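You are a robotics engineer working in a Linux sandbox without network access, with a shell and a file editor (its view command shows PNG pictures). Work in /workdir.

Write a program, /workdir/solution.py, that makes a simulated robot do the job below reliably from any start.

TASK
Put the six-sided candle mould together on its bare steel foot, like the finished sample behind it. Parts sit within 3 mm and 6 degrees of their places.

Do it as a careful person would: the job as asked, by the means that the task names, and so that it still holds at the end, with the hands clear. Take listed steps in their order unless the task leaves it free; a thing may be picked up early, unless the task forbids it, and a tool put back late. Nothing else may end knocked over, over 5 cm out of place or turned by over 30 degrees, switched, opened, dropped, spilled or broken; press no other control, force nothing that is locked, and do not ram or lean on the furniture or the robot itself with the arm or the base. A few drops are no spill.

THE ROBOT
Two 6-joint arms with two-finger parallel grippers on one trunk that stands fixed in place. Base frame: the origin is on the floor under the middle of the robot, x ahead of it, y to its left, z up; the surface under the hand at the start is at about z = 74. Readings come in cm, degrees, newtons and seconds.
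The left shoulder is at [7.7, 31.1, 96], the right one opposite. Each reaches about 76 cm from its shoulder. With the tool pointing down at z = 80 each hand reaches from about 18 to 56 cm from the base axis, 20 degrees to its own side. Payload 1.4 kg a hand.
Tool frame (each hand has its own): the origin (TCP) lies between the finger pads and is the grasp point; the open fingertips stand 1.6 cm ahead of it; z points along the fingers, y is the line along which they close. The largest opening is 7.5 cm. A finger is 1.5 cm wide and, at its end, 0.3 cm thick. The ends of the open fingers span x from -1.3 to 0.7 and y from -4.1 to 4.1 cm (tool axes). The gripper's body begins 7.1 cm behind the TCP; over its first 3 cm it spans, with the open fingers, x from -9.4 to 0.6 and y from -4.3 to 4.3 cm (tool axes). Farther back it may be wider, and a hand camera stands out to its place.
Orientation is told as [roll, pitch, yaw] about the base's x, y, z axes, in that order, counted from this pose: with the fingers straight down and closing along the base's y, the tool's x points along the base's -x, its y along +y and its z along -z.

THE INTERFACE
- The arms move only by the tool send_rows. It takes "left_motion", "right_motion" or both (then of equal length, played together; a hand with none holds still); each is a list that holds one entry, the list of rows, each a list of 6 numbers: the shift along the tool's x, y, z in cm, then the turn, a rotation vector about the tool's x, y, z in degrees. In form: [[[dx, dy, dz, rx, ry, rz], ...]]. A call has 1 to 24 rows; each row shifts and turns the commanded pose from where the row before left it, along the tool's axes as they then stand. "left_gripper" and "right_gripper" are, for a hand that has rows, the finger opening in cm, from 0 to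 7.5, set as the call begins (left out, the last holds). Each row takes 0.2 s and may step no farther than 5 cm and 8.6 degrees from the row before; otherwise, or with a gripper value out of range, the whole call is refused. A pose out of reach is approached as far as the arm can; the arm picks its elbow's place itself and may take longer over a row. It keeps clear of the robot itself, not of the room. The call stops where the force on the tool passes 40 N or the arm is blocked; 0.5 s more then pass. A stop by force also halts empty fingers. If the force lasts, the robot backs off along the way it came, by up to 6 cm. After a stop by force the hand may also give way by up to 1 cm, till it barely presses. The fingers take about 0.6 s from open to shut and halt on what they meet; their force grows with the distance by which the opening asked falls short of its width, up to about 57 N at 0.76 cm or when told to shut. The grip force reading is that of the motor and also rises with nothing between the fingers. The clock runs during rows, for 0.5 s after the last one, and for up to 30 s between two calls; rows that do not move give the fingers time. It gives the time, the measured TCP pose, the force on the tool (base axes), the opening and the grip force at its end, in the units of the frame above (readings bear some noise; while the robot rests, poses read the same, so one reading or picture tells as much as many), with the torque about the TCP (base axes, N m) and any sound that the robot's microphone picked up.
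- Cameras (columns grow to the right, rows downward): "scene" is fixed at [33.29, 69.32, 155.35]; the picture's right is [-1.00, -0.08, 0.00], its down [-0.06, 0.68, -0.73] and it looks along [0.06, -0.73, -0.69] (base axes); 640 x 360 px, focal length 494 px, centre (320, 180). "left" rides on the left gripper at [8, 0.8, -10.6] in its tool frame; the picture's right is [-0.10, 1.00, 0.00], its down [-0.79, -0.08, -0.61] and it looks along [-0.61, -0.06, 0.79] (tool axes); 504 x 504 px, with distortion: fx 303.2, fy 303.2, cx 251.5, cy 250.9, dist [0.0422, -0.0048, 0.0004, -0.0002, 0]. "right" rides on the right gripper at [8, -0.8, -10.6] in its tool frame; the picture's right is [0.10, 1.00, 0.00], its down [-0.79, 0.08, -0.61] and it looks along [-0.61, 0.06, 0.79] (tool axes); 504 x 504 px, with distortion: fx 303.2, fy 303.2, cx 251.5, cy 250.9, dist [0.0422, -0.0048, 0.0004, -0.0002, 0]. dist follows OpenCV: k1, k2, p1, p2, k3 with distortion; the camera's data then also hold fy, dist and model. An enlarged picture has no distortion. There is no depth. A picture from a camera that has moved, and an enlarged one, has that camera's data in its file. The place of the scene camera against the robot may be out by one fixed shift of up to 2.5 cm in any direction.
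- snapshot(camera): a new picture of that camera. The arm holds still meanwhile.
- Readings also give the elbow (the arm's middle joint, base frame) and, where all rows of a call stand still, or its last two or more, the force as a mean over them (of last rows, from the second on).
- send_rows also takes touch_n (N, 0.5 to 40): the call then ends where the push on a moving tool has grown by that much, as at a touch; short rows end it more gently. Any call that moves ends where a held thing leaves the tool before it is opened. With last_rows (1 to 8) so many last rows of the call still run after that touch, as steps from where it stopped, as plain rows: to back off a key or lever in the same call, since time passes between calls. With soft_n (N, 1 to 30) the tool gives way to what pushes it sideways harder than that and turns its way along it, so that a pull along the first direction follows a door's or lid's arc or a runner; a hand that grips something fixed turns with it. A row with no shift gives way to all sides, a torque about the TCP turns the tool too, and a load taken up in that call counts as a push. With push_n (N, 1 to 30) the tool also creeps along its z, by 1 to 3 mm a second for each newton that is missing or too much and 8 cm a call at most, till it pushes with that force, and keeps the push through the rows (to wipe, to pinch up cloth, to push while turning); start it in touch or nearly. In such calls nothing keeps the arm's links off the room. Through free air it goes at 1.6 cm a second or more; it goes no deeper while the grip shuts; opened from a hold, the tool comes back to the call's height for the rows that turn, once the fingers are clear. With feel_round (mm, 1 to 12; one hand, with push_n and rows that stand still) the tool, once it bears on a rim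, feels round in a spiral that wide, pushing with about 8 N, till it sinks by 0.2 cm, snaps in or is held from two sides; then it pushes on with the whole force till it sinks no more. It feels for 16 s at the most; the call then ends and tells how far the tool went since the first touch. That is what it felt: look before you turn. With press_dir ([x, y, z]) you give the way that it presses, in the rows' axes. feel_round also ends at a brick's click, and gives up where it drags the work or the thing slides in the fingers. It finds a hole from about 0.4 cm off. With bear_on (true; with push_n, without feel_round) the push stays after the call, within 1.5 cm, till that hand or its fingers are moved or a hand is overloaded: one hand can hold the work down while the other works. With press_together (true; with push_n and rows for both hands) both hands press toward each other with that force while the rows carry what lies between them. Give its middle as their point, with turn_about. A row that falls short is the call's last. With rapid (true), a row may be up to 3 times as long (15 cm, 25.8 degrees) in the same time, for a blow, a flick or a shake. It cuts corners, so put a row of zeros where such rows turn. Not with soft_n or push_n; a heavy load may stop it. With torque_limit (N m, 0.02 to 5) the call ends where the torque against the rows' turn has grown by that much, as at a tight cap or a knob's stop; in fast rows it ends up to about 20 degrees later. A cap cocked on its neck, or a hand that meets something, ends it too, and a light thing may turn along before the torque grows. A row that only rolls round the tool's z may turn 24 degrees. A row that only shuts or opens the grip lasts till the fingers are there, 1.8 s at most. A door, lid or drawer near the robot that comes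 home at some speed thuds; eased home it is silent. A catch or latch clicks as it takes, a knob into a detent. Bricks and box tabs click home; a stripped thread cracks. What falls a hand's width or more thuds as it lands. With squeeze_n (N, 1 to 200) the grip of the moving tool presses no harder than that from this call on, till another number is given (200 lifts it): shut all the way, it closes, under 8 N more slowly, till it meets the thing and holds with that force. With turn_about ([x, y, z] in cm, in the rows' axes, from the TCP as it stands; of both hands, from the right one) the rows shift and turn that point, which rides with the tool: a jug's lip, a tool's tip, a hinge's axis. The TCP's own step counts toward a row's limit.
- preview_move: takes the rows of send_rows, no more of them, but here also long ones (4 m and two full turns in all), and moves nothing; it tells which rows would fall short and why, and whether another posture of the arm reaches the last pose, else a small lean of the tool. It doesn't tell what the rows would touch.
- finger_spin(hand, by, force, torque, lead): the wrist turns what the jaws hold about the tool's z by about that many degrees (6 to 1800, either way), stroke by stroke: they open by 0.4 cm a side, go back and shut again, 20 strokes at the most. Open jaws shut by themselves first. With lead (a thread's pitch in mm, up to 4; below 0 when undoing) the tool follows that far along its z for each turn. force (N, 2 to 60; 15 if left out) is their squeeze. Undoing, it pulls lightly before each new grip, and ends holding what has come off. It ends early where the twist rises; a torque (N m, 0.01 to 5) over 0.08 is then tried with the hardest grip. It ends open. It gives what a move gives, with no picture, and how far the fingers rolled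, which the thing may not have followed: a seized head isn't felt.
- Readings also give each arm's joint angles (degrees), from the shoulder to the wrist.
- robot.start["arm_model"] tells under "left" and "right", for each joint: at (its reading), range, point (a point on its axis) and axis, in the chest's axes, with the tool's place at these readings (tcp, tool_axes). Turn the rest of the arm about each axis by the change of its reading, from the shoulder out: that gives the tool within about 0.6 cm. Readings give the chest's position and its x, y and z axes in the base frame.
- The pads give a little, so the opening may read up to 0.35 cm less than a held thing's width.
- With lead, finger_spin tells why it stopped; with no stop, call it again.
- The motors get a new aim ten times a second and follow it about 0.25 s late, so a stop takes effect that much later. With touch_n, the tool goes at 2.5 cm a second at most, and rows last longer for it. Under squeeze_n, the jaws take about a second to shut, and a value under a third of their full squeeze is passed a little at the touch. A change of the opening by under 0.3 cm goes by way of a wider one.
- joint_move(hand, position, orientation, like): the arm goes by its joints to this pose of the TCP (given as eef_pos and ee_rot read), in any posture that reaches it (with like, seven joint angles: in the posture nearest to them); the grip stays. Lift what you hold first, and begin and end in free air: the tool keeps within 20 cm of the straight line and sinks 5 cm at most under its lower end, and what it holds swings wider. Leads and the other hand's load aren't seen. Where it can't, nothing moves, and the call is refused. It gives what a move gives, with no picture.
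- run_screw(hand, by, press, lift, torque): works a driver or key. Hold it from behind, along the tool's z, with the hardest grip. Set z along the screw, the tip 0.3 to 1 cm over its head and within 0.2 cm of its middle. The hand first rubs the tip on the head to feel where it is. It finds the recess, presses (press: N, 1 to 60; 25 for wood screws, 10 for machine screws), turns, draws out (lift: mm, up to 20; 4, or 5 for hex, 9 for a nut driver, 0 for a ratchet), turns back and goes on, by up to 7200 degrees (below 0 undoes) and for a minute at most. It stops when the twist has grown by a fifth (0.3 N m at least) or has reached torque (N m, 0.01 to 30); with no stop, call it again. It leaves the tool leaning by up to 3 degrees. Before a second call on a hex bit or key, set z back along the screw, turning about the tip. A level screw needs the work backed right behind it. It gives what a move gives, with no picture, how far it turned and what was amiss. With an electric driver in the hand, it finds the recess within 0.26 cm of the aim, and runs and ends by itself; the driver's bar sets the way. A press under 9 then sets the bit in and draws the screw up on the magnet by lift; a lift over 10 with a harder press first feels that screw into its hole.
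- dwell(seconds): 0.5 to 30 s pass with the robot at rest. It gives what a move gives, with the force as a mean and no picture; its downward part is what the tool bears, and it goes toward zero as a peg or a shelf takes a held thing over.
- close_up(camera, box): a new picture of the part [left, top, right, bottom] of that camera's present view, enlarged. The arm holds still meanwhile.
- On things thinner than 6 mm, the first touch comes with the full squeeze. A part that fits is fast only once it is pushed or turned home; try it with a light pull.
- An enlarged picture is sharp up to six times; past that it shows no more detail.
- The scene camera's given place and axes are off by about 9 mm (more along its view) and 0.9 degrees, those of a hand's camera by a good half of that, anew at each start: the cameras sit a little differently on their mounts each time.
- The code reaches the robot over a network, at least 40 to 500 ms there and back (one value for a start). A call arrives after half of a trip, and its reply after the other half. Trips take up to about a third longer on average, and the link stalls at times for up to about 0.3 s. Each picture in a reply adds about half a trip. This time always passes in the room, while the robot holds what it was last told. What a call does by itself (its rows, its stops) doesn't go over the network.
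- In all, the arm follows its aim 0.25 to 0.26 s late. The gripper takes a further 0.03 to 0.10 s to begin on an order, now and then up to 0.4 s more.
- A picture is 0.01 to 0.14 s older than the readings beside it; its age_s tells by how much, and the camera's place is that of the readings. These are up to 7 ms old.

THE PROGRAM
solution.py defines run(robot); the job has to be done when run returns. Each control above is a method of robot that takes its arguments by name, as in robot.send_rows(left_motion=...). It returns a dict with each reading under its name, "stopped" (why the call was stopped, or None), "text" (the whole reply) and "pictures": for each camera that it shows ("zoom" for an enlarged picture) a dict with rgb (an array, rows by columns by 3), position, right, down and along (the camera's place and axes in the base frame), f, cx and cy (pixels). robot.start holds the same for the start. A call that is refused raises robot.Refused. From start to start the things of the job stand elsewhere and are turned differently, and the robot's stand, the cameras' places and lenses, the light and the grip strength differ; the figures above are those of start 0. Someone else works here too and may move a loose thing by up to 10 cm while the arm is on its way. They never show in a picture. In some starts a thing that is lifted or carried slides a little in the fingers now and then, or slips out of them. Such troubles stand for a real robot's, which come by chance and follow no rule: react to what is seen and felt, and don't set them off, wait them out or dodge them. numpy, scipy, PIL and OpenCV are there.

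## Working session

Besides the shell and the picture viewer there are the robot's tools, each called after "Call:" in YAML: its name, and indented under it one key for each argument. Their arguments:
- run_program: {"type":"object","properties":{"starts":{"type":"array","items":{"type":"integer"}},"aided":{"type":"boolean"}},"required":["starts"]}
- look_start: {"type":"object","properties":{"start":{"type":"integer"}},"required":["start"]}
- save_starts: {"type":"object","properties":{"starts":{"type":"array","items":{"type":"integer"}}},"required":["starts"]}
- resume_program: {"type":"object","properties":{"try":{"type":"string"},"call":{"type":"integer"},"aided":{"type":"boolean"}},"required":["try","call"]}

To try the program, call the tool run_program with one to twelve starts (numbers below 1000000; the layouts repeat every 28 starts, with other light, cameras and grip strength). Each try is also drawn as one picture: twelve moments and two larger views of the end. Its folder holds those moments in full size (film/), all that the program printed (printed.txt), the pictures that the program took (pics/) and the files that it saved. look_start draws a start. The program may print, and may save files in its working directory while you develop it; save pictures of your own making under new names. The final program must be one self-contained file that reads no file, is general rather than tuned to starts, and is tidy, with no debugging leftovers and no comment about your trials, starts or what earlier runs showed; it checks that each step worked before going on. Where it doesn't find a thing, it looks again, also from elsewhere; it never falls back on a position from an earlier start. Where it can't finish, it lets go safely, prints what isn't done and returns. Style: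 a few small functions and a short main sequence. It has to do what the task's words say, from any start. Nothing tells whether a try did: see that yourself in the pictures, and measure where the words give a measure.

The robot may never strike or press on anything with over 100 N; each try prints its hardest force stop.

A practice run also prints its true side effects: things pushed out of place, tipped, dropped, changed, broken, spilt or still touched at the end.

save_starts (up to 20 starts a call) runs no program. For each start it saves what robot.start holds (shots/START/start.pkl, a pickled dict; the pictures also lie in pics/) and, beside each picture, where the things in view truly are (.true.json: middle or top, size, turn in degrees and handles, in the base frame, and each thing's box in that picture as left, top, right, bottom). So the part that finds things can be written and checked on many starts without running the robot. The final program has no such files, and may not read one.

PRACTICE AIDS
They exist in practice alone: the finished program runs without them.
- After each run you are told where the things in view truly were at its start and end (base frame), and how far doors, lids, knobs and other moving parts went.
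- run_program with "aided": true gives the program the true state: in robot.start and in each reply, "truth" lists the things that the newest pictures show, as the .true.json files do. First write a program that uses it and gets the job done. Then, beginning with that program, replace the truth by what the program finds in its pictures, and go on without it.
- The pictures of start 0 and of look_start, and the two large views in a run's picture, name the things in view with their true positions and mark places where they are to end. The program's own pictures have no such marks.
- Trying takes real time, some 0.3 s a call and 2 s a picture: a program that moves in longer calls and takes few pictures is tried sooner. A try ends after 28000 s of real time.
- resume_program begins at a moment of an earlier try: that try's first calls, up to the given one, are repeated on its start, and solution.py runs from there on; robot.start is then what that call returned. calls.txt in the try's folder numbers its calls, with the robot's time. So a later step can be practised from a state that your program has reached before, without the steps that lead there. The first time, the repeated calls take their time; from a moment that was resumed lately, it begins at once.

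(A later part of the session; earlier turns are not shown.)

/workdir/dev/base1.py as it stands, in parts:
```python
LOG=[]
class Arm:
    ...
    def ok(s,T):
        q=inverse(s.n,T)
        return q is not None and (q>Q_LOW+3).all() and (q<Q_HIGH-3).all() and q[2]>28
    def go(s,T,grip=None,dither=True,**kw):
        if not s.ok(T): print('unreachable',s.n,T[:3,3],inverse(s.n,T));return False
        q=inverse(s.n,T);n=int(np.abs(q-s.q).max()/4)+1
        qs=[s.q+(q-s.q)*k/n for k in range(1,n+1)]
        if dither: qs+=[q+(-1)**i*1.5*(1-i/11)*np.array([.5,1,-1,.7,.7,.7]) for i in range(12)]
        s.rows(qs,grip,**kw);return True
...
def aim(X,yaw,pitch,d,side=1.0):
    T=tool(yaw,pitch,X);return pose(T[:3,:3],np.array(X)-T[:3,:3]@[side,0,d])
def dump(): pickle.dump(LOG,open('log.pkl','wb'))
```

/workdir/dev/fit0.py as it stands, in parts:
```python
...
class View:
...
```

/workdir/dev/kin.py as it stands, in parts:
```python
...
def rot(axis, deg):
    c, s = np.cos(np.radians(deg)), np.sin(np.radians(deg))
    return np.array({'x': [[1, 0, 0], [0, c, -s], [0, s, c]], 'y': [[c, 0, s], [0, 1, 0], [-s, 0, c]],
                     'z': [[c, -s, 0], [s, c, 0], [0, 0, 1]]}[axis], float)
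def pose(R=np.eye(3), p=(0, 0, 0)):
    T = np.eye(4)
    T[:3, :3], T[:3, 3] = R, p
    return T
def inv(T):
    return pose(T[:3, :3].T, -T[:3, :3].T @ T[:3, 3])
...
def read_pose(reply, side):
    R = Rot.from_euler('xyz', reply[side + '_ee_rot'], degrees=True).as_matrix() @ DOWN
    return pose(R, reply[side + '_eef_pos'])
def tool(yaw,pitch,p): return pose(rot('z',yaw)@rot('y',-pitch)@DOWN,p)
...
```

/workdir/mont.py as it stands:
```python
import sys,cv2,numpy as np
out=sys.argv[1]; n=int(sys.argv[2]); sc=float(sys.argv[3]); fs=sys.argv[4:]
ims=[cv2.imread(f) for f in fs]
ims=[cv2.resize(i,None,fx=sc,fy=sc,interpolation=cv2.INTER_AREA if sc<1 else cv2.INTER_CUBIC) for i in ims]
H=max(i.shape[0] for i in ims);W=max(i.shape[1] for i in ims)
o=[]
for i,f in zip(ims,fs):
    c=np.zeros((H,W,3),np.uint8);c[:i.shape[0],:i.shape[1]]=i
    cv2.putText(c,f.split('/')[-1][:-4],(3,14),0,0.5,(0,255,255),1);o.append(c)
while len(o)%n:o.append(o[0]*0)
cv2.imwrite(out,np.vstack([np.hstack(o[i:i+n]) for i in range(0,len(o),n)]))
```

Call:
run_program:
  starts: [24]
  aided: true

```text
start 24: the program ran to its end; ended at 104 s after 45 calls; force stops 0; side effects: none; picture: runs/008_start24/film.png
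truly, at the start (base frame, cm): brass wick pin middle [49.6, -16.4, 80.7], turned -73.0 degrees; clear mould half middle [38.1, 18.1, 78.2], turned 137.0 degrees; clear mould half middle [47.0, 12.5, 78.2], turned 92.0 degrees; red collar middle [27.1, 5.9, 74.7], turned -124.0 degrees; black centring cap middle [29.6, -12.1, 74.8], turned 157.0 degrees; mould foot middle [40.0, -1.0, 75.4], turned -90.0 degrees; pin block middle [49.8, -16.4, 75.3], turned -73.0 degrees; finished sample middle [57.5, 1.0, 81.9], turned -90.0 degrees; glass dome middle [42.0, -45.0, 83.1], turned -90.0 degrees
truly, at the end (base frame, cm): brass wick pin middle [49.6, -16.4, 80.7], turned -73.0 degrees; clear mould half middle [38.1, 18.1, 78.2], turned 137.0 degrees; clear mould half middle [47.0, 12.5, 78.2], turned 92.0 degrees; red collar middle [27.1, 5.9, 74.7], turned -124.0 degrees; black centring cap middle [30.0, -12.5, 74.8], turned 157.0 degrees; finished sample middle [57.5, 1.0, 81.9], turned -90.0 degrees; mould foot middle [40.0, -1.0, 75.4], turned -90.0 degrees; pin block middle [49.8, -16.4, 75.3], turned -73.0 degrees
STOP None ]
right_opening: 7.5
right_gripper_force: 0.1
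right_joint angles: [28.4, -1.3, 0.0, 110.4, 26.6, 95.7, 5.8]
right_elbow: [7.21, -29.3, 122.4]
left joints allow a turn about the tool's z of: [30.0, 0.0]
chest position: [0.01, 0.0, 95.99]
chest axes: [[1.0, 0.0, 0.0], [0.0, 1.0, 0.0], [0.0, 0.0, 1.0]]
STOP None right hand out of reach, approached as far as the arm can: row 2 (row 2: the arm would meet the other arm; short by 0.5 cm and 1.0 degrees)
right joints allow a turn about the tool's z of: [110.0, 0.0]
chest position: [0.01, 0.0, 95.99]
chest axes: [[1.0, 0.0, 0.0], [0.0, 1.0, 0.0], [0.0, 0.0, 1.0]]
5.57 17.9
unreachable left [ 38.72619819   0.63609382 107.4489803 ] None
```

```bash
cd /workdir; ls runs/008_start24/pics/*zoom.png | wc -l; python3 mont.py pics/m.png 5 0.8 $(ls runs/008_start24/pics/*zoom.png)
```

```text
19
```

View /workdir/pics/m.png

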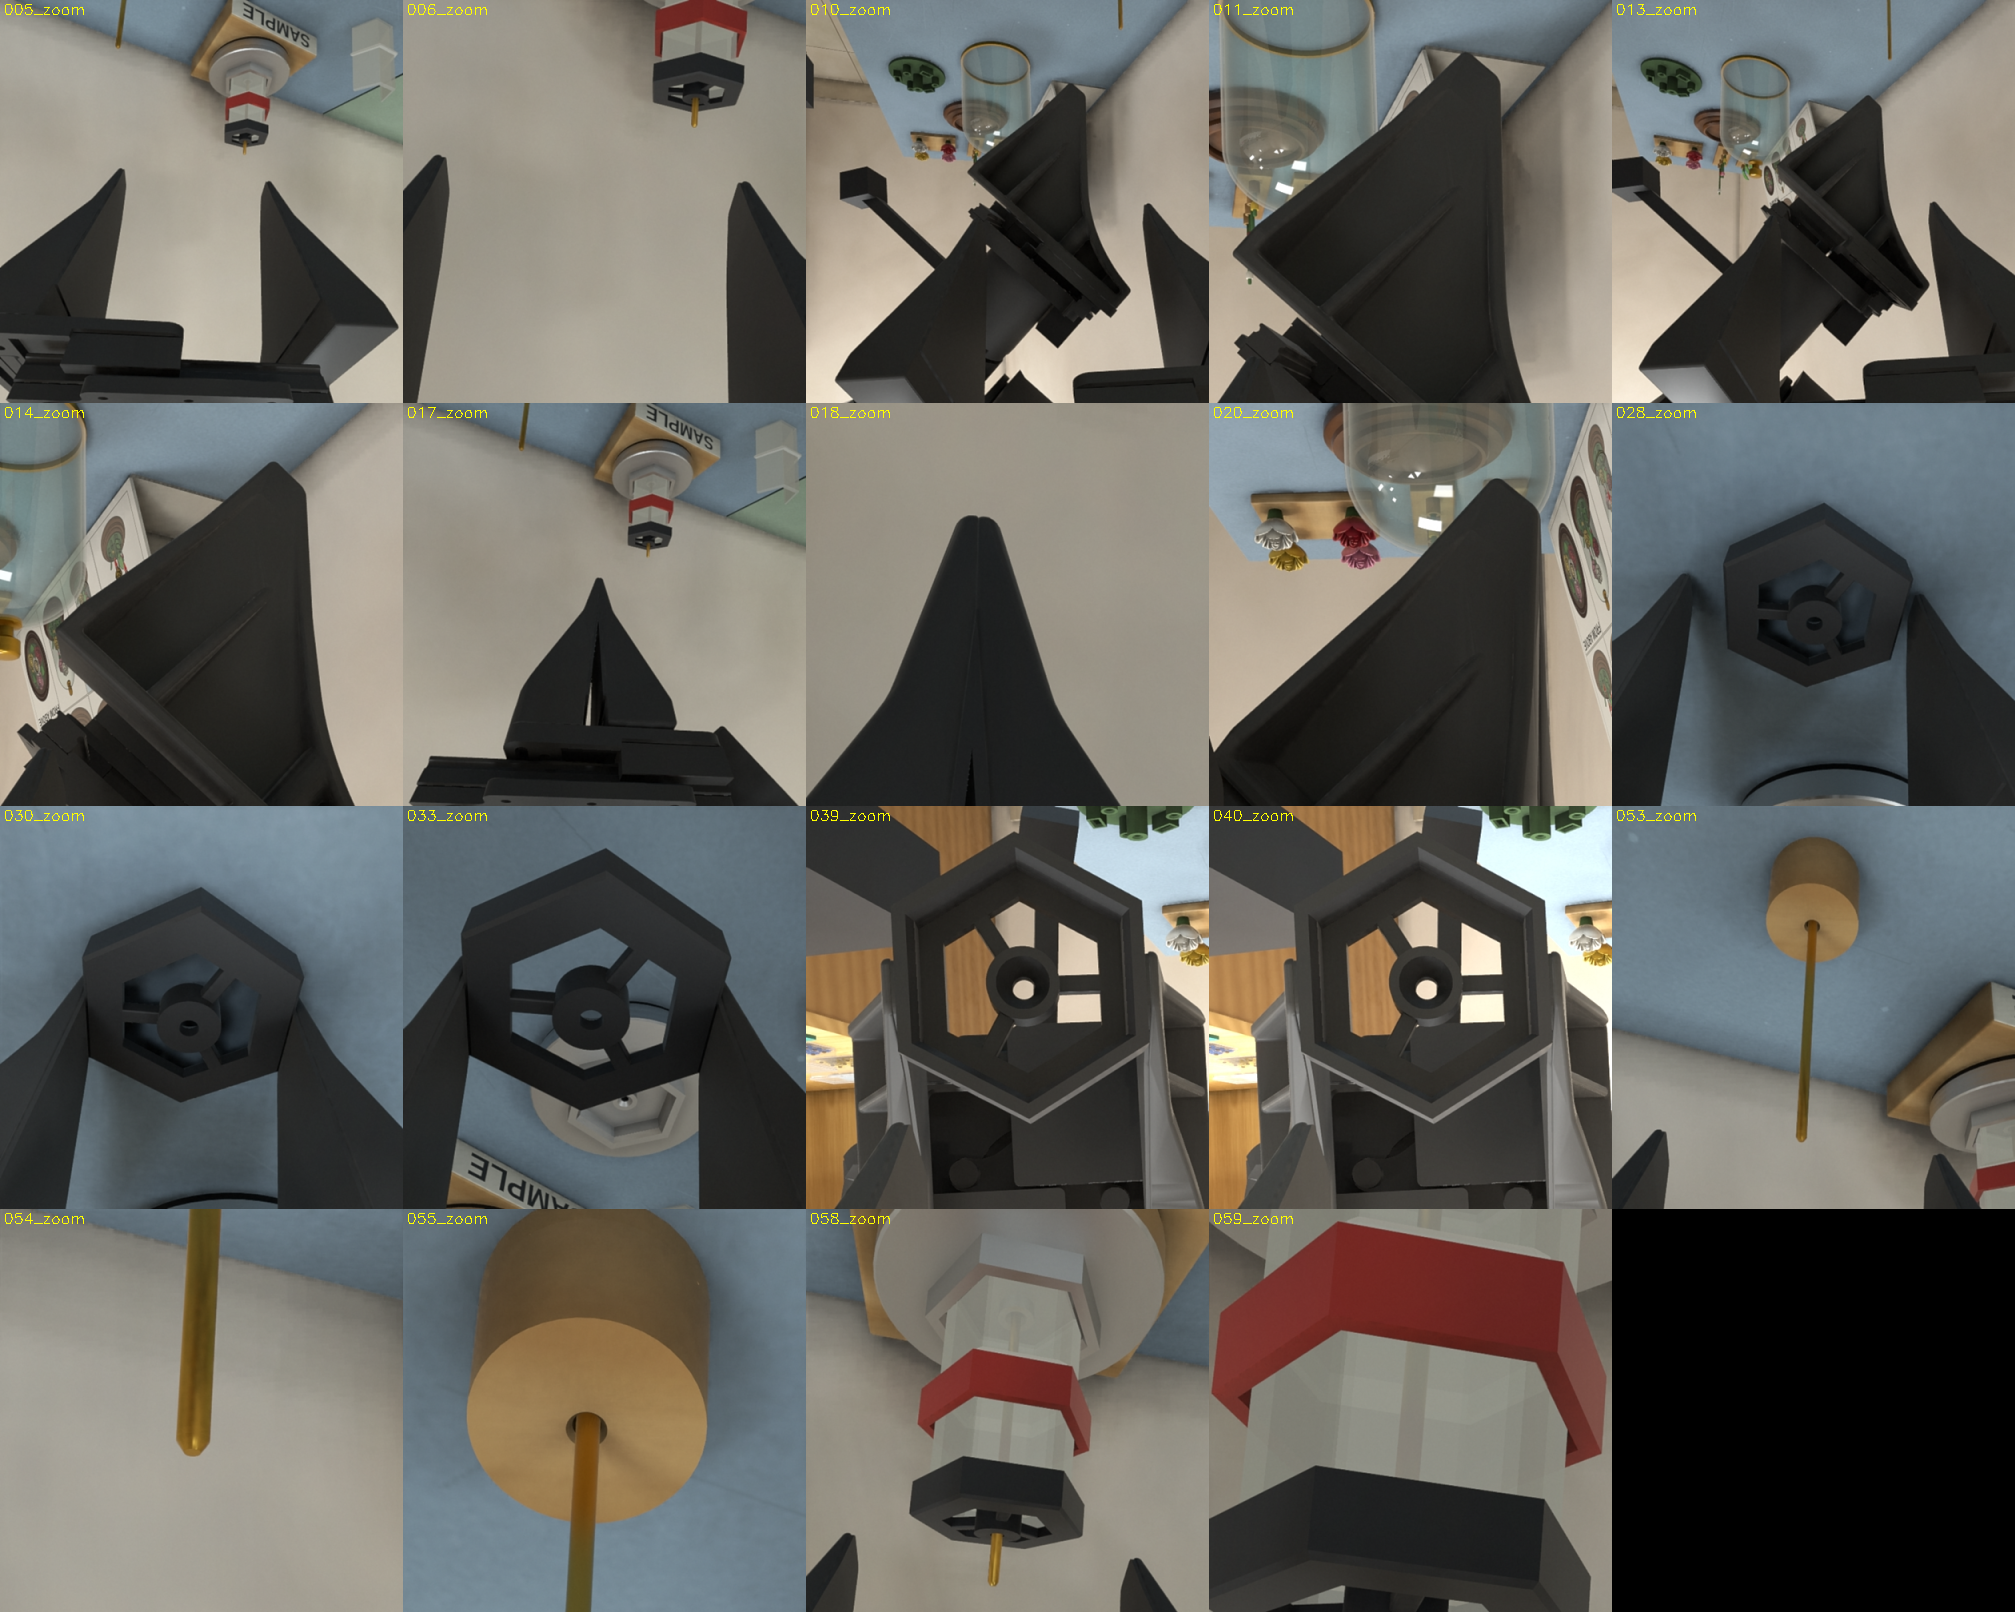

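```bash
cd /workdir/dev; cat > meas4.py <<'E'
from fit0 import *
L=pickle.load(open('/workdir/runs/008_start24/log.pkl','rb'))
V=[View(l[2]) for l in L]
for i in (0,1,6,7,9,10):
    X=inv(read_pose(L[i][3],'right'))@V[i].T
    print(L[i][0],L[i][3]['right_opening'],X[:3,3],X[:3,:3].T.ravel(),V[i].f,V[i].c)
# side outline from left camera
def back(i,pts,y):
    v=V[i];C=inv(read_pose(L[i][3],'right'))@v.T
    d=np.c_[(np.array(pts,float)-[(i%5)*403.2,(i//5)*403.2])/.8-v.c,np.full(len(pts),v.f)]@C[:3,:3].T
    return C[:3,3]+d*((y-C[1,3])/d[:,1])[:,None]
print(back(3,[(1466,53),(1500,82),(1501,200),(1505,300),(1530,402),(1400,118),(1340,170),(1245,232),(1234,253)],3.9))
print(back(8,[(1497,479),(1539,515),(1536,640),(1530,800),(1440,535),(1370,610),(1215,735)],0.15))
print(back(2,[(1072,84),(1085,97),(1088,215),(1130,290),(1112,316),(968,172),(970,212),(1058,346)],4))
print(back(2,[(840,172),(866,166),(887,178),(884,198),(862,208),(840,196),(945,262)],0))
# own silhouettes
def sil(i):
    v=V[i];g=v.img.mean(2);C=inv(read_pose(L[i][3],'right'))@v.T;out={}
    for a in np.arange(-2,26,1.):   # plane angle around y
        ys=np.linspace(-0.6,0.6,2401);ang=np.radians(-33.5-a)
        d=np.c_[np.full(len(ys),np.sin(ang)),ys,np.full(len(ys),np.cos(ang))]@C[:3,:3]
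        p=(v.c+v.f*d[:,:2]/d[:,2:]).astype(np.float32)
        s=cv2.remap(g,p[None,:,0],p[None,:,1],cv2.INTER_LINEAR)[0]<95
        out[a]=ys[1:][s[1:]!=s[:-1]]
    return out,C
(o,C),(c,_)=sil(0),sil(6)
for a in o: print(a,o[a],c[a])
E
python3 meas4.py
```

```text
own 7.5 [  7.95   -0.76  -10.606] [ 0.098  0.995  0.001 -0.787  0.078 -0.611 -0.609  0.059  0.791] 313.3 [250.8 252.5]
own 7.5 [  7.95   -0.76  -10.606] [ 0.098  0.995  0.001 -0.787  0.078 -0.611 -0.609  0.059  0.791] 649.0 [251.3 281.8]
own 0.0 [  7.937  -0.783 -10.612] [ 0.099  0.995  0.    -0.788  0.078 -0.611 -0.608  0.06   0.792] 313.3 [250.8 252.5]
own 0.0 [  7.937  -0.783 -10.612] [ 0.099  0.995  0.    -0.788  0.078 -0.611 -0.608  0.06   0.792] 1778.9 [248.4 338.5]
pre 7.5 [  7.897  -0.786 -10.66 ] [ 0.098  0.995  0.001 -0.788  0.078 -0.61  -0.607  0.059  0.792] 499.8 [249.8 281. ]
held 5.57 [  7.907  -0.785 -10.658] [ 0.097  0.995  0.001 -0.788  0.077 -0.61  -0.607  0.059  0.792] 581.1 [249.5 286. ]
[[-0.022  3.9    1.474]
 [-1.137  3.9    1.437]
 [-3.029  3.9   -0.765]
 [-4.672  3.9   -2.561]
 [-6.709  3.9   -4.052]
 [ 0.2    3.9   -0.766]
 [ 0.518  3.9   -2.68 ]
 [ 1.358  3.9   -5.352]
 [ 1.23   3.9   -5.924]]
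[[-0.024  0.15   1.472]
 [-1.171  0.15   1.422]
 [-2.653  0.15  -0.407]
 [-4.528  0.15  -2.787]
 [ 0.263  0.15  -0.022]
 [ 0.553  0.15  -2.058]
 [ 1.845  0.15  -6.374]]
[[-0.16   4.     1.452]
 [-1.186  4.     1.34 ]
 [-5.484  4.    -3.497]
 [-9.75   4.    -5.119]
 [-9.917  4.    -6.784]
 [ 1.16   4.    -5.924]
 [-0.391  4.    -7.536]
 [-8.788  4.    -9.88 ]]
[[ 10.161   0.    -11.948]
 [  8.954   0.    -10.408]
 [  7.198   0.    -10.067]
 [  6.432   0.    -11.26 ]
 [  7.202   0.    -12.814]
 [  9.019   0.    -13.22 ]
 [  0.164   0.    -11.776]]
-2.0 [-0.269 -0.258  0.323  0.331] [0.023 0.044]
-1.0 [-0.284 -0.248  0.31   0.349] [0.015 0.053]
0.0 [-0.297 -0.245  0.307  0.364] [0.01 0.06]
1.0 [-0.311 -0.242  0.303  0.379] [0.004 0.068]
2.0 [-0.324 -0.24   0.301  0.395] [-0.001  0.075]
3.0 [-0.337 -0.241  0.302  0.409] [-0.007  0.082]
4.0 [-0.35  -0.242  0.302  0.424] [-0.012  0.089]
5.0 [-0.363 -0.243  0.303  0.439] [-0.017  0.097]
6.0 [-0.381 -0.243  0.304  0.458] [-0.027  0.108]
7.0 [-0.401 -0.244  0.305  0.479] [-0.039  0.122]
8.0 [-0.42  -0.244  0.306  0.499] [-0.051  0.135]
9.0 [-0.44  -0.245  0.306  0.52 ] [-0.064  0.149]
10.0 [-0.458 -0.245  0.307  0.541] [-0.076  0.162]
11.0 [-0.477 -0.246  0.308  0.561] [-0.088  0.175]
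12.0 [-0.496 -0.247  0.309  0.581] [-0.099  0.189]
13.0 [-0.514 -0.249  0.31 ] [-0.111  0.202]
14.0 [-0.533 -0.249  0.311] [-0.123  0.216]
15.0 [-0.551 -0.25   0.312] [-0.135  0.229]
16.0 [-0.57  -0.251  0.312] [-0.146  0.242]
17.0 [-0.588 -0.252  0.313] [-0.158  0.255]
18.0 [-0.252  0.314] [-0.17   0.268]
19.0 [-0.253  0.314] [-0.182  0.281]
20.0 [-0.253  0.315] [-0.192  0.294]
21.0 [-0.253  0.315] [-0.203  0.306]
22.0 [-0.254  0.315] [-0.212  0.32 ]
23.0 [-0.253  0.315] [-0.22   0.031  0.033  0.332]
24.0 [-0.254  0.315] [-0.226  0.028  0.035  0.343]
25.0 [-0.254  0.314] [-0.229  0.027  0.036  0.348]
```

```bash
cd /workdir/dev; cat > meas5.py <<'E'
from fit0 import *
L=pickle.load(open('/workdir/runs/008_start24/log.pkl','rb'))
V=[View(l[2]) for l in L]
def mount(side):
    s=1 if side=='right' else -1
    return pose(rot('y',-37.6)@rot('z',-90)@np.diag([1,1,1.]) if 0 else np.array([[.099*s,.995,0],[-.788,.078*s,-.611],[-.608,.06*s,.792]]).T,[8,-.8*s,-10.6])
def orth(T):
    U,_,W=np.linalg.svd(T[:3,:3]);return pose(U@W,T[:3,3])
def sil(i,a):
    v=V[i];g=v.img.mean(2);C=orth(mount('right'))
    ys=np.linspace(-0.6,0.6,4801);ang=np.radians(-33.5-a)
    d=np.c_[np.full(len(ys),np.sin(ang)),ys,np.full(len(ys),np.cos(ang))]@C[:3,:3]
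    p=(v.c+v.f*d[:,:2]/d[:,2:]).astype(np.float32)
    s=cv2.remap(g,p[None,:,0],p[None,:,1],cv2.INTER_LINEAR)[0]<95
    return ys[1:][s[1:]!=s[:-1]]
for a in (-2.6,-2.4,-2.3,-2.2,-2.1,-2,-1.5,-1,0,1,2,3,5,5.5,6,9,12):
    o,c=sil(0,a),sil(6,a)
    if len(o)<4 or len(c)<2: print(a,o,c);continue
    ri=7.5/(o[2]-o[1]);ro=7.5/((o[3]-o[0])-(c[1]-c[0]));an=np.radians(-33.5-a)
    print(a,'inner',np.array([8+ri*np.sin(an),-.8+ri*(o[2]+o[1])/2,-10.6+ri*np.cos(an)]),'outer',np.array([8+ro*np.sin(an),-.8+ro*(o[3]+o[0])/2,-10.6+ro*np.cos(an)]),'th',round(ro*(c[1]-c[0])/2,3))
E
python3 meas5.py
```

```text
-2.6 [] []
-2.4 [] []
-2.3 [] []
-2.2 [] []
-2.1 [-0.265 -0.259] [0.025 0.041]
-2 inner [ 1.211 -0.357  0.478] outer [ 1.261 -0.376  0.397] th 0.14
-1.5 inner [ 0.919 -0.357  0.732] outer [ 1.235 -0.369  0.226] th 0.207
-1 inner [ 0.781 -0.358  0.731] outer [ 1.239 -0.371  0.013] th 0.244
0 inner [ 0.494 -0.358  0.74 ] outer [ 1.236 -0.37  -0.381] th 0.314
1 inner [ 0.213 -0.357  0.731] outer [ 1.228 -0.371 -0.746] th 0.383
2 inner [-0.036 -0.357  0.665] outer [ 1.235 -0.37  -1.115] th 0.446
3 inner [-0.212 -0.36   0.498] outer [ 1.23  -0.372 -1.451] th 0.505
5 inner [-0.547 -0.362  0.145] outer [ 1.231 -0.37  -2.09 ] th 0.621
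5.5 inner [-0.629 -0.358  0.056] outer [ 1.24  -0.373 -2.253] th 0.662
6 inner [-0.709 -0.357 -0.035] outer [ 1.245 -0.374 -2.406] th 0.717
9 inner [-1.188 -0.358 -0.574] outer [ 1.237 -0.375 -3.22 ] th 1.062
12 inner [-1.595 -0.363 -1.171] outer [ 1.235 -0.378 -3.952] th 1.367
```

```bash
cd /workdir; python3 -c "
import pickle,numpy as np,cv2
ims=[]
for s in range(28):
    P=pickle.load(open(f'shots/{s}/start.pkl','rb'))['pictures']
    ims.append(cv2.resize(P['right' if s%2 else 'left']['rgb'][:420],None,fx=.5,fy=.5,interpolation=cv2.INTER_AREA))
    if s%5==0: print(s,[(P[c]['f'],P[c]['cx'],P[c]['cy'],P[c]['dist'][:2]) for c in('left','right')])
cv2.imwrite('pics/m.png',np.vstack([np.hstack(ims[i:i+7]) for i in range(0,28,7)])[:,:,::-1])
"
```

```text
0 [(303.2, 251.5, 250.9, array([ 0.0422, -0.0048])), (303.2, 251.5, 250.9, array([ 0.0422, -0.0048]))]
5 [(303.2, 251.5, 250.9, array([ 0.0422, -0.0048])), (303.2, 251.5, 250.9, array([ 0.0422, -0.0048]))]
10 [(303.2, 251.5, 250.9, array([ 0.0422, -0.0048])), (303.2, 251.5, 250.9, array([ 0.0422, -0.0048]))]
15 [(303.2, 251.5, 250.9, array([ 0.0422, -0.0048])), (303.2, 251.5, 250.9, array([ 0.0422, -0.0048]))]
20 [(303.2, 251.5, 250.9, array([ 0.0422, -0.0048])), (303.2, 251.5, 250.9, array([ 0.0422, -0.0048]))]
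25 [(303.2, 251.5, 250.9, array([ 0.0422, -0.0048])), (303.2, 251.5, 250.9, array([ 0.0422, -0.0048]))]
```

View /workdir/pics/m.png

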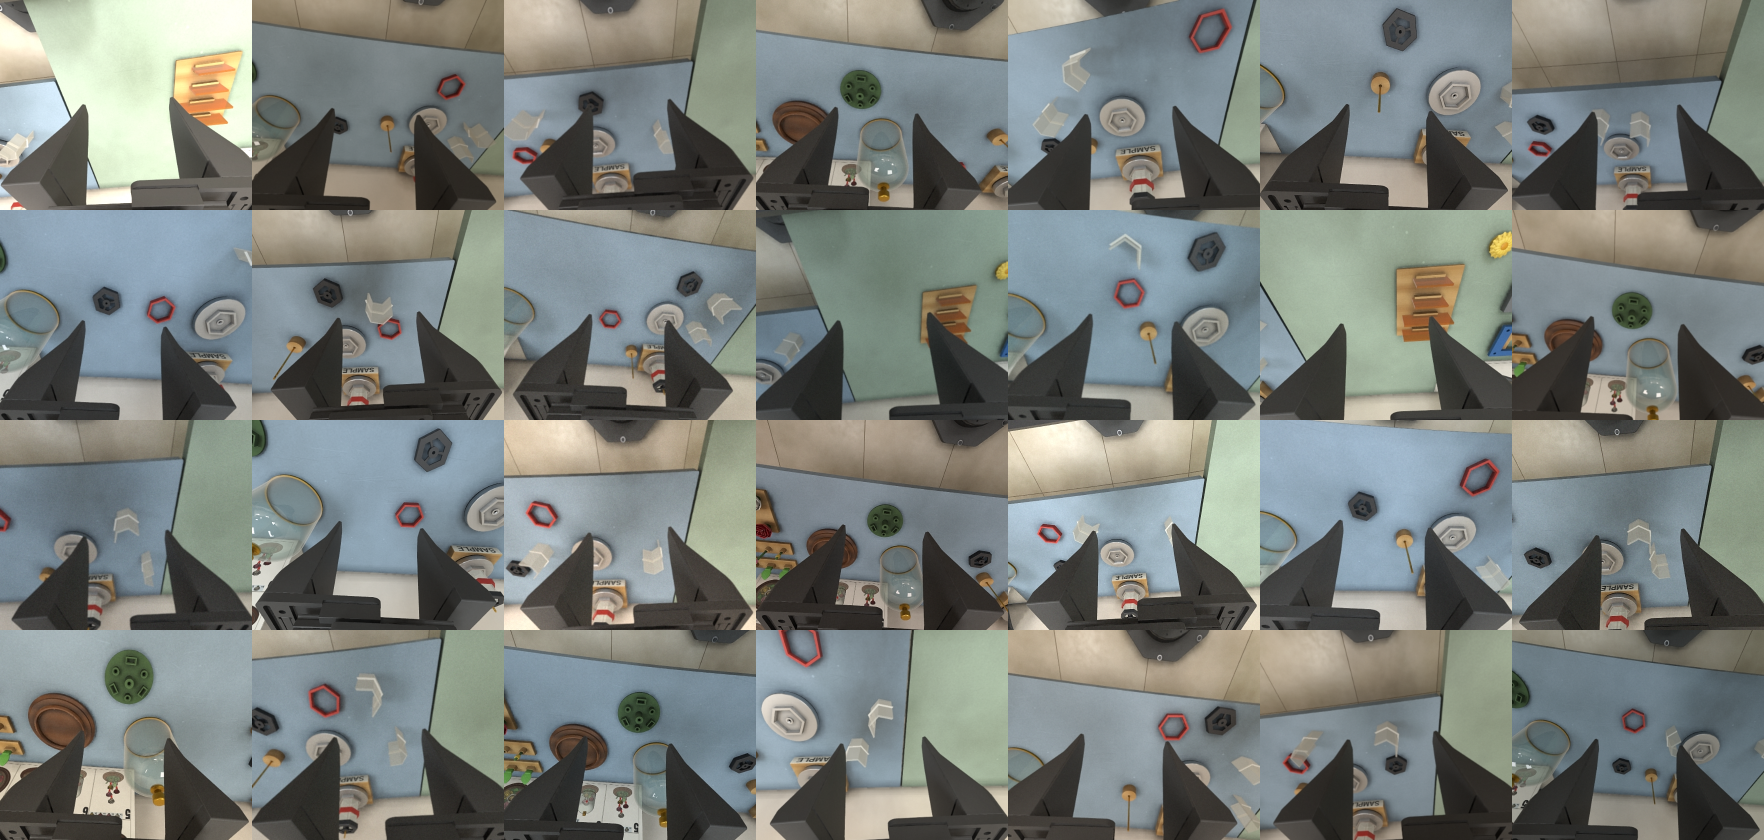

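```bash
mkdir -p /workdir/src; cd /workdir/src; cat > 10_geom.py <<'E'
import itertools

import cv2
import numpy as np
from scipy.spatial.transform import Rotation

# ---------------------------------------------------------------- geometry (cm, degrees)

TABLE = 74.0
DOWN = np.diag([-1.0, 1.0, -1.0])


def turn(vector):
    return Rotation.from_rotvec(vector, degrees=True).as_matrix()


def rot(axis, degrees):
    c, s = np.cos(np.radians(degrees)), np.sin(np.radians(degrees))
    return np.array({'x': [[1, 0, 0], [0, c, -s], [0, s, c]],
                     'y': [[c, 0, s], [0, 1, 0], [-s, 0, c]],
                     'z': [[c, -s, 0], [s, c, 0], [0, 0, 1]]}[axis], float)


def pose(R=np.eye(3), p=(0, 0, 0)):
    T = np.eye(4)
    T[:3, :3], T[:3, 3] = R, p
    return T


def shift(x=0.0, y=0.0, z=0.0):
    return pose(p=(x, y, z))


def spin(axis, degrees):
    return pose(rot(axis, degrees))


def inv(T):
    return pose(T[:3, :3].T, -T[:3, :3].T @ T[:3, 3])


def apply(T, points):
    return np.asarray(points) @ T[:3, :3].T + T[:3, 3]


def twist(T):
    """A pose as shift and rotation vector."""
    return np.r_[T[:3, 3], Rotation.from_matrix(T[:3, :3]).as_rotvec(degrees=True)]


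def untwist(v):
    return pose(turn(v[3:]), v[:3])


def square(R):
    U, _, V = np.linalg.svd(R)
    return U @ V


def unit(v):
    return v / (np.linalg.norm(v, axis=-1, keepdims=True) + 1e-12)


def tilt(T):
    return np.degrees(np.arccos(np.clip(T[2, 2], -1, 1)))


def heading(v):
    return np.degrees(np.arctan2(v[1], v[0]))


def wrap(degrees, period=360):
    return (degrees + period / 2) % period - period / 2
E
cat > 20_shapes.py <<'E'


# ---------------------------------------------------------------- shapes of the parts

def sweep(grid, ring):
    """Faces and edges of a closed profile (first axis) swept through stations (second axis)."""
    above = np.roll(grid, -1, 0)
    faces = np.stack([grid[:, :-1], grid[:, 1:], above[:, 1:], above[:, :-1]], 2)
    normals = unit(np.cross(faces[:, :, 2] - faces[:, :, 0], faces[:, :, 3] - faces[:, :, 1]))
    along = np.stack([grid[:, :-1], grid[:, 1:], np.roll(normals, 1, 0), normals], 2)
    if ring:
        across = np.stack([grid[:, :-1], above[:, :-1], np.roll(normals, 1, 1), normals], 2)
    else:
        ends = [unit(np.cross(grid[:, j], above[:, j]).sum(0)) for j in (0, -1)]
        sides = np.concatenate([normals[:, :1] * 0 + ends[0], normals, normals[:, :1] * 0 - ends[1]], 1)
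        across = np.stack([grid, above, sides[:, :-1], sides[:, 1:]], 2)
    return faces.reshape(-1, 4, 3), np.r_[along.reshape(-1, 4, 3), across.reshape(-1, 4, 3)]


def lathe(profile, sides, used=None):
    """A solid of revolution; a profile point is (distance of the flats from the axis, height)."""
    angle = np.arange((used or sides) + 1) * 2 * np.pi / sides
    corner = 1 / np.cos(np.pi / sides) if sides == 6 else 1.0
    grid = [np.c_[r * corner * np.cos(angle), r * corner * np.sin(angle), z + 0 * angle] for r, z in profile]
    return sweep(np.array(grid), used is None)


def spoke(direction):
    grid = [[(r, y, z) for r in (0.85, 1.8)] for y, z in ((-0.2, 0.9), (-0.2, 1.3), (0.2, 1.3), (0.2, 0.9))]
    return sweep(apply(spin('z', direction), grid), False)


class Shape:
    """A part's faces and its edges, cut into short pieces, with the kind of colour that it has."""

    def __init__(self, paint, *solids, symmetry=360, clear=False):
        self.paint, self.symmetry, self.clear = paint, symmetry, clear
        self.faces = np.concatenate([solid[0] for solid in solids])
        pieces = []
        for a, b, n1, n2 in np.concatenate([solid[1] for solid in solids]):
            count = max(1, round(np.linalg.norm(b - a) / 0.6))
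            pieces += [(a + (b - a) * i / count, a + (b - a) * (i + 1) / count, n1, n2) for i in range(count)]
        self.pieces = np.array(pieces)
        self.corners = np.unique(self.faces.reshape(-1, 3).round(3), axis=0)
        self.middle = (self.corners.min(0) + self.corners.max(0)) / 2
        self.radius = np.linalg.norm(self.corners - self.middle, axis=1).max()

    def edges(self, eye):
        """The pieces that face an eye, and their weights: outlines count more than creases."""
        a, b, n1, n2 = self.pieces.transpose(1, 0, 2)
        front1, front2 = ((eye - a) * n1).sum(1) > 0, ((eye - a) * n2).sum(1) > 0
        crease = np.clip(1.1 - 1.15 * (n1 * n2).sum(1), 0, 0.6) * ((n1 * n2).sum(1) < 0.9)
        weight = np.where(front1 != front2, 1.0, crease * front1) * np.linalg.norm(b - a, axis=1)
        return self.pieces[weight > 0, :2], weight[weight > 0]

    def patches(self, eye):
        """Points spread over the faces that look toward an eye."""
        f = self.faces
        area = (np.cross(f[:, 2] - f[:, 0], f[:, 3] - f[:, 1]) * unit(eye - f[:, 0])).sum(1).clip(0)
        rng = np.random.default_rng(0)
        f = f[rng.choice(len(f), 40, p=area / area.sum())]
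        u, v = rng.uniform(0.2, 0.8, (2, 40, 1))
        return (f[:, 0] * (1 - u) + f[:, 1] * u) * (1 - v) + (f[:, 3] * (1 - u) + f[:, 2] * u) * v


FLOOR, RIM, BOSS, PIN_SEAT = 1.8, 2.9, 2.3, 0.8    # heights on the foot
HALF_TALL, LEDGE, CAP_SKIRT = 8.5, 4.0, 0.9
PIN_LONG, PIN_IN_BLOCK, BLOCK_TALL = 12.5, 0.5, 2.6

FOOT = Shape('pale', lathe([(0, 0.15), (5.5, 0.15), (5.5, 1.7), (5.4, FLOOR), (0, FLOOR)], 48),
             lathe([(3.0, FLOOR), (3.0, RIM), (2.56, RIM), (2.36, 2.6), (2.36, FLOOR)], 6),
             lathe([(0.71, FLOOR), (0.71, BOSS), (0.43, BOSS), (0.22, 2.09), (0.22, FLOOR)], 16), symmetry=60)
HALF = Shape('pale', lathe([(2.0, 0), (2.25, 0), (2.3, 0.15), (2.3, 3.7), (2.61, LEDGE), (2.3, LEDGE),
                            (2.3, 8.35), (2.23, HALF_TALL), (2.0, HALF_TALL)], 6, 3), clear=True)
COLLAR = Shape('red', lathe([(2.5, 0), (2.85, 0), (2.85, 1.4), (2.49, 1.4), (2.345, 1.15), (2.345, 0.25)], 6),
               symmetry=60)
CAP = Shape('black', lathe([(2.5, 0), (2.8, 0), (2.8, 1.2), (2.7, 1.3), (1.8, 1.3), (1.8, CAP_SKIRT),
                            (2.35, CAP_SKIRT), (2.35, 0.25)], 6),
            lathe([(0.62, 0.3), (0.865, 0.3), (0.865, 1.6), (0.265, 1.6), (0.265, 1.0)], 16),
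            *[spoke(direction) for direction in (30, 150, 270)], symmetry=120)
PIN = Shape('yellow', lathe([(0, 0), (0.1, 0), (0.2, 0.2), (0.2, 12.3), (0.1, PIN_LONG), (0, PIN_LONG)], 16))
BLOCK = Shape('yellow', lathe([(0, 0), (2.0, 0), (2.0, BLOCK_TALL), (0.34, BLOCK_TALL), (0.24, 2.45),
                               (0, 2.45)], 24))

FINGER_INNER = [(0.5, 0, 1.6), (-0.5, 0, 1.6), (-0.8, 0, 1.36), (-1.29, 0, 0.83), (-2.18, 0, -0.31)]
FINGER_OUTER = [(0.65, 0.14, 1.26), (0.65, 0.244, 0.88), (0.65, 0.446, -0.25), (0.65, 0.62, -1.22),
                (0.65, 0.717, -1.54), (0.65, 1.367, -3.09)]


def finger_outline(opening):
    """The fingers' edges as the hand's own camera sees them, in the tool frame."""
    outline = Shape.__new__(Shape)
    pieces = [(a + (b - a) * i / 2, a + (b - a) * (i + 1) / 2) for side in (1, -1)
              for line in (FINGER_INNER, FINGER_OUTER)
              for a, b in itertools.pairwise((np.array(line) + (0, opening / 2, 0)) * (1, side, 1)) for i in (0, 1)]
    outline.edges = lambda eye: (np.array(pieces), np.ones(len(pieces)))
    outline.clear, outline.middle = True, np.zeros(3)
    return outline


def finger_faces(opening):
    """Faces a little larger than the fingers and the gripper's body, in the tool frame."""
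    levels = ((1.75, -0.7, 0.8, 0.3), (-1.4, -3.2, 0.8, 0.8), (-4.3, -5.7, 0.8, 2.0), (-5.3, -9.5, 0.8, 2.4),
              (-7.1, -9.5, 0.8, 2.4))
    corners = [[(x0, -0.06, z), (x1, -0.06, z), (x1, y, z), (x0, y, z)] for z, x0, x1, y in levels]
    finger = sweep(np.array(corners).transpose(1, 0, 2), False)[0] + (0, opening / 2, 0)
    body = [[(0.9, -7, -6.2), (0.9, 7, -6.2), (0.9, 7, -12), (0.9, -7, -12)]]
    return np.r_[finger, finger * (1, -1, 1), body]
E
cat > 30_vision.py <<'E'


# ---------------------------------------------------------------- vision

def ramp(x, low, high):
    return np.clip((x - low) / (high - low), 0, 1)


class View:
    """A picture without distortion, its camera's pose, and faces that are known to block the sight."""

    def __init__(self, picture, camera, blockers=np.zeros((0, 4, 3))):
        self.camera, self.blockers, self.f = camera, blockers, picture['f']
        self.centre = np.array([picture['cx'], picture['cy']]) - 0.5
        self.rgb = np.ascontiguousarray(picture['rgb'])
        if 'dist' in picture:
            K = np.array([[self.f, 0, self.centre[0]], [0, self.f, self.centre[1]], [0, 0, 1]])
            self.rgb = cv2.undistort(self.rgb, K, np.array(picture['dist']))
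        self.image = cv2.GaussianBlur(self.rgb.astype(np.float32), (0, 0), 0.8)
        self.size = np.array(self.rgb.shape[1::-1])

    @property
    def eye(self):
        return self.camera[:3, 3]

    def moved(self, change):
        """The same picture after a correction of its camera's pose."""
        self.camera, self.blockers = change @ self.camera, apply(change, self.blockers)
        return self

    def pixels(self, points):
        p = (points - self.eye) @ self.camera[:3, :3]
        return self.centre + self.f * p[..., :2] / np.maximum(p[..., 2:], 0.1)

    def shows(self, points, blockers=None):
        """Which points lie in the picture with nothing in front of them."""
        px = self.pixels(points)
        faces = self.blockers if blockers is None else np.r_[self.blockers, blockers]
        corners, rays = np.r_[faces[:, :3], faces[:, [0, 2, 3]]] - self.eye, points - self.eye
        normal = np.cross(corners[:, 1] - corners[:, 0], corners[:, 2] - corners[:, 0])
        depth = (normal * corners[:, 0]).sum(1)
        hit = np.abs(rays @ normal.T) * (1 - 0.03 / np.linalg.norm(rays, axis=1))[:, None] > np.abs(depth)
        for i in range(3):
            hit &= (rays @ np.cross(corners[:, i], corners[:, (i + 1) % 3]).T) * depth > 0
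        return (px > 2).all(1) & (px < self.size - 3).all(1) & ~hit.any(1)

    def paint(self, kind):
        """How much each pixel has a kind of colour."""
        r, g, b = np.log(self.image + 4).transpose(2, 0, 1)
        red = ramp(r - g, 0.25, 0.5) * ramp(g - b, 0.45, 0.25)
        yellow = ramp(g - b, 0.15, 0.3) * ramp(r - b, 0.25, 0.45)
        black = ramp(g - np.percentile(g, 80), -0.3, -0.55) * (1 - red) * (1 - yellow)
        pale = ramp(r - b - min(np.percentile(r - b, 15), -0.1), 0.06, 0.16) * (1 - red) * (1 - black)
        return {'red': red, 'yellow': yellow, 'black': black, 'pale': pale}[kind]

    def steps(self, pieces, reach):
        """Colour steps across edge pieces: the pieces' normals, the steps' places and their strengths."""
        a, b = self.pixels(pieces[:, 0]), self.pixels(pieces[:, 1])
        middle, normal = (a + b) / 2, unit((b - a) @ [[0, 1], [-1, 0]])
        across = np.arange(-reach - 2, reach + 3)
        grid = (middle[:, None, None] + (b - a)[:, None, None] * np.linspace(-0.4, 0.4, 7)[:, None, None]
                + normal[:, None, None] * across[:, None]).astype(np.float32).reshape(-1, len(across), 2)
        profile = cv2.remap(self.image, grid, None, cv2.INTER_LINEAR, borderMode=cv2.BORDER_REPLICATE)
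        profile = profile.reshape(len(a), 7, -1, 3).mean(1)
        slope = np.linalg.norm(profile[:, 2:] - profile[:, :-2], axis=2) / 2
        before, peak, after = slope[:, :-2], slope[:, 1:-1], slope[:, 2:]
        strength = np.where((peak > before) & (peak >= after), peak ** 2 / (peak ** 2 + 2.0 ** 2), 0)
        place = across[2:-2] + np.clip((before - after) / np.minimum(2 * (before + after) - 4 * peak, -1e-6), -.5, .5)
        best = np.argsort(-strength, axis=1)[:, :8]
        place = (normal * middle).sum(1)[:, None] + np.take_along_axis(place, best, 1)
        return normal, place, np.take_along_axis(strength, best, 1)


def visible_edges(shape, T, view):
    pieces, weight = shape.edges(apply(inv(T), view.eye))
    seen = view.shows(apply(T, pieces.mean(1)), None if shape.clear else apply(T, shape.faces))
    return pieces[seen], weight[seen], weight[seen].sum() / weight.sum()


def edge_terms(T, middle, evidence, blur):
    """Normal equations that draw a pose toward the colour steps found in one view, and its match there."""
    view, points, weight, (normal, place, strength) = evidence
    p = apply(inv(view.camera) @ T, points)
    miss = place - (normal * (view.centre + view.f * p[:, :2] / p[:, 2:])).sum(1)[:, None]
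    match = strength * np.exp(-0.5 * (miss / blur) ** 2)
    best = (np.arange(len(points)), match.argmax(1))
    miss, match = miss[best], match[best] * weight
    slope = np.c_[normal, -(normal * p[:, :2]).sum(1) / p[:, 2]] * view.f / p[:, 2:] @ view.camera[:3, :3].T @ T[:3, :3]
    J = np.c_[slope, np.radians(np.cross(points - middle, slope))]
    return (J.T * match) @ J / blur ** 2, (J.T * match) @ miss / blur ** 2, match.sum()


def fit(shape, guess, views, slack, lean, swing=None, tries=16):
    """The pose near a guess at which a shape's edges match the views best, and the match from 0 to 1.

    The guess may be off by about slack (cm), lean (degrees of tilt) and swing (degrees about its axis).
    """
    rng = np.random.default_rng(0)
    spread = np.r_[np.ones(3) * slack, lean, lean, lean if swing is None else swing]
    centre = shift(*shape.middle)
    T, score = guess, 0.0
    for scale, count in ((1.0, tries), (0.3, tries // 2), (0.0, 1)):
        evidence, wide = [], 1.5
        for view in views:
            pieces, weight, _ = visible_edges(shape, T, view)
            if len(pieces) > 5:
                zoom = view.f / np.linalg.norm(apply(T, shape.middle) - view.eye)
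                wide = max(wide, scale * zoom * (spread[:3].max() + 0.05 * lean) / 2)
                evidence.append((view, pieces.mean(1), weight, view.steps(apply(T, pieces), int(4 * wide))))
        if not evidence:
            return guess, 0.0
        results = []
        for attempt in range(count):
            U = T @ centre @ untwist(rng.normal(size=6) * spread * scale * 0.7 * (attempt > 0)) @ inv(centre)
            for blur in np.geomspace(max(1.5, wide / (1 + attempt % 2)), 1.0, 7):
                terms = [edge_terms(U, shape.middle, e, blur) for e in evidence]
                drift = twist(inv(guess @ centre) @ U @ centre)
                H = sum(t[0] for t in terms) + np.diag(1 / spread ** 2)
                U = U @ centre @ untwist(np.linalg.solve(H, sum(t[1] for t in terms) - drift / spread ** 2)) @ inv(centre)
            match = sum(edge_terms(U, shape.middle, e, 1.0)[2] for e in evidence) / sum(e[2].sum() for e in evidence)
            results.append((match - 0.002 * ((drift / spread) ** 2).sum(), match, U))
        _, score, T = max(results, key=lambda result: result[0])
    return T, score


def painted(shape, T, view):
    """The share of a shape's visible surface that has its colour."""
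    points = apply(T, shape.patches(apply(inv(T), view.eye)))
    x, y = view.pixels(points[view.shows(points)]).round().astype(int).T
    return view.paint(shape.paint)[y, x].mean() if len(x) > 4 else 0.0


def edge_maps(view, step):
    """For eight directions, how clearly an edge runs that way within about step pixels of each pixel."""
    image = cv2.GaussianBlur(view.image, (0, 0), max(0.3, step / 6))
    dx, dy = cv2.Sobel(image, -1, 1, 0, scale=1 / 8), cv2.Sobel(image, -1, 0, 1, scale=1 / 8)
    xx, yy, xy = (dx * dx).sum(2), (dy * dy).sum(2), (dx * dy).sum(2)
    strength, angle = (xx + yy) / (xx + yy + (4.0 / max(1, step / 4)) ** 2), np.arctan2(2 * xy, xx - yy) / 2
    maps = np.array([cv2.GaussianBlur(strength * np.cos(angle - k * np.pi / 8) ** 8, (0, 0), step / 2.5)
                     for k in range(8)])
    return np.sqrt(maps) - 0.7 * np.sqrt(maps.mean(0))


def search(shape, view, stances, centre, reach, step=0.4, keep=4):
    """The likeliest places of a shape on the table; stances are its possible poses at x = y = 0."""
    grid = np.mgrid[-reach:reach + 0.01:step, -reach:reach + 0.01:step].reshape(2, -1).T + centre[:2]
    paint = view.paint(shape.paint)
    zoom = view.f / np.linalg.norm(np.r_[centre[:2], TABLE] - view.eye)
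    maps, found = edge_maps(view, step * zoom), []
    tiles = np.unique((grid - centre[:2] + 4) // 8, axis=0, return_inverse=True)[1].ravel()
    for tile, stance in itertools.product(range(tiles.max() + 1), stances):
        spots = np.pad(grid[tiles == tile], ((0, 0), (0, 1)))
        T = shift(*spots.mean(0)) @ stance
        eye = apply(inv(T), view.eye)

        def cells(points):
            px = view.pixels(apply(stance, points) + spots[:, None]).round().astype(int)
            return px[..., 1].clip(0, view.size[1] - 1), px[..., 0].clip(0, view.size[0] - 1)

        colour = paint[cells(shape.patches(eye)[:16])].mean(1)
        spots, colour = spots[colour > 0.35], colour[colour > 0.35]
        if len(spots):
            pieces, weight = shape.edges(eye)
            pieces = pieces[np.searchsorted(weight.cumsum(), np.linspace(0.003, 0.997, 120) * weight.sum())]
            dx, dy = np.diff(view.pixels(apply(T, pieces)), axis=1)[:, 0].T
            way = np.round(np.arctan2(dx, -dy) / np.pi * 8).astype(int) % 8
            score = maps[(way, *cells(pieces.mean(1)))].mean(1) * (0.4 + 0.6 * colour)
            found.append((score.max(), shift(*spots[score.argmax()]) @ stance))
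    best = []
    for score, T in sorted(found, key=lambda item: -item[0]):
        gaps = [np.abs(twist(inv(U @ shift(*shape.middle)) @ T @ shift(*shape.middle))) for _, U in best]
        if len(best) < keep and all(gap[:3].max() > 1.5 or gap[3:].max() > 25 for gap in gaps):
            best.append((score, T))
    return best


def standing(shape, step=10):
    round_part = shape in (BLOCK, PIN)
    return [pose(rot('z', yaw), (0, 0, TABLE)) for yaw in range(0, 1 if round_part else shape.symmetry, step)]
E
cd /workdir; cat > dev/lib.py <<'E'
import glob,pickle,json,time,os,sys
for f in sorted(glob.glob('/workdir/src/[1-8]*.py')): exec(compile(open(f).read(),f,'exec'))
np.set_printoptions(precision=2,suppress=True,linewidth=160)
def cam_of(p): return pose(square(np.c_[p['right'],p['down'],p['along']]),p['position'])
def draw(v,items,sc=1.0,text=None):
    img=cv2.resize(v.rgb,None,fx=sc,fy=sc,interpolation=cv2.INTER_CUBIC)
    for it in items:
        shape,T=it[:2];col=it[2] if len(it)>2 else (255,255,0)
        for a,b in (v.pixels(apply(T,visible_edges(shape,T,v)[0]))+.5)*sc-.5:
            cv2.line(img,tuple(((a+(b-a)*.3)*16).astype(int)),tuple(((a+(b-a)*.7)*16).astype(int)),col,1,cv2.LINE_AA,4)
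    if text: cv2.putText(img,text,(3,14),0,.5,(255,255,0),1)
    return img
def mont(ims,n,name='/workdir/pics/m.png'):
    ims=list(ims)
    while len(ims)%n: ims.append(ims[0]*0)
    cv2.imwrite(name,np.vstack([np.hstack(ims[i:i+n]) for i in range(0,len(ims),n)])[:,:,::-1])
def eul(T): return Rotation.from_matrix(T[:3,:3]).as_euler('ZYX',degrees=True)
E
cat > dev/t_fing.py <<'E'
from lib import *
from kin import read_pose
out=[];ims=[]
for s in range(28):
    d=pickle.load(open(f'/workdir/shots/{s}/start.pkl','rb'))
    for n in ('left','right'):
        p=d['pictures'][n];M=inv(read_pose(d,n))@cam_of(p)
        v=View(p,M);t=time.time();F=finger_outline(7.5)
        T,sc=fit(F,np.eye(4),[v],0.7,0.5,tries=40)
        D=twist(inv(M)@inv(T)@M);out.append(D)
        if sc<.8 or s<3: print(s,n,round(sc,2),D,twist(M),round(time.time()-t,2))
        if sc<.8 or s<2: ims.append(draw(v,[(F,T)],text=f'{s} {n}')[120:400])
print(np.mean(out,0),np.std(out,0),np.median(out,0))
mont(ims[:12],4)
E
cd dev; python3 t_fing.py
```

```text
0 left 0.97 [-0.03  0.83  0.84  0.07 -0.14 -0.24] [  8.11   0.74 -10.55 -28.44 -31.44  91.76] 0.07
0 right 0.95 [ 0.38 -0.35 -0.38  0.04 -0.07 -0.33] [  7.95  -0.8  -10.63 -30.56 -27.85  81.08] 0.07
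1 left 0.98 [-0.26  0.18  0.13 -0.11 -0.04 -0.09] [  8.1    0.78 -10.56 -28.52 -31.29  91.76] 0.07
1 right 0.92 [ 0.18 -0.26  0.52  0.01 -0.13 -0.03] [  7.96  -0.81 -10.63 -30.68 -27.61  81.08] 0.07
2 left 0.89 [-0.11  0.66 -0.41 -0.12  0.22  0.38] [  7.95   0.91 -10.58 -28.42 -31.39  91.81] 0.07
2 right 0.98 [-0.19 -0.28 -1.1  -0.04 -0.27 -0.47] [  7.93  -0.76 -10.62 -30.6  -27.7   81.1 ] 0.07
[ 0.03  0.07  0.1   0.01  0.   -0.01] [0.27 0.34 0.76 0.13 0.12 0.27] [ 0.03  0.1   0.29 -0.    0.01 -0.05]
```

```bash
cd /workdir; cat dev/kin.py dev/base1.py > solution.py; cat >> solution.py <<'E'
def run(robot):
    L=Arm(robot,'left');A=Arm(robot,'right')
    import json
    def wide(a,tag):
        r=robot.snapshot(camera=a.n)
        LOG.append((tag,a.n,r['pictures'][a.n],{k:v for k,v in a.r.items() if k not in('pictures','text','arm_model')},r.get('truth')))
        return r['truth']
    L.go(tool(0,12,[27,36,103]),dither=False);A.go(tool(0,12,[27,-36,103]),dither=False)
    rng=np.random.default_rng(1);F=None
    for a,s in ((L,1),(A,-1)):
        a.go(tool(-10*s,12,[28,12*s,105]),dither=False)
        for t in wide(a,'survey'):
            if t['name']=='mould foot':F=np.array(t['centre'])
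        zoom(a,'foot',F,9)
        k=0
        while k<9:
            az=np.degrees(np.arctan2(F[1]-30*s,F[0]-6))
            T=aim(F,az+rng.uniform(-60,60),rng.uniform(-5,30),rng.uniform(18,28),rng.uniform(0,6))
            if not a.ok(T) or T[2,3]<92 or T[2,3]>104: continue
            a.go(T,dither=k%2==0);zoom(a,'foot',F,8.5);k+=1
        a.go(tool(0,12,[27,36*s,103]),dither=False)
    dump()
E
```

```text
(no output)
```

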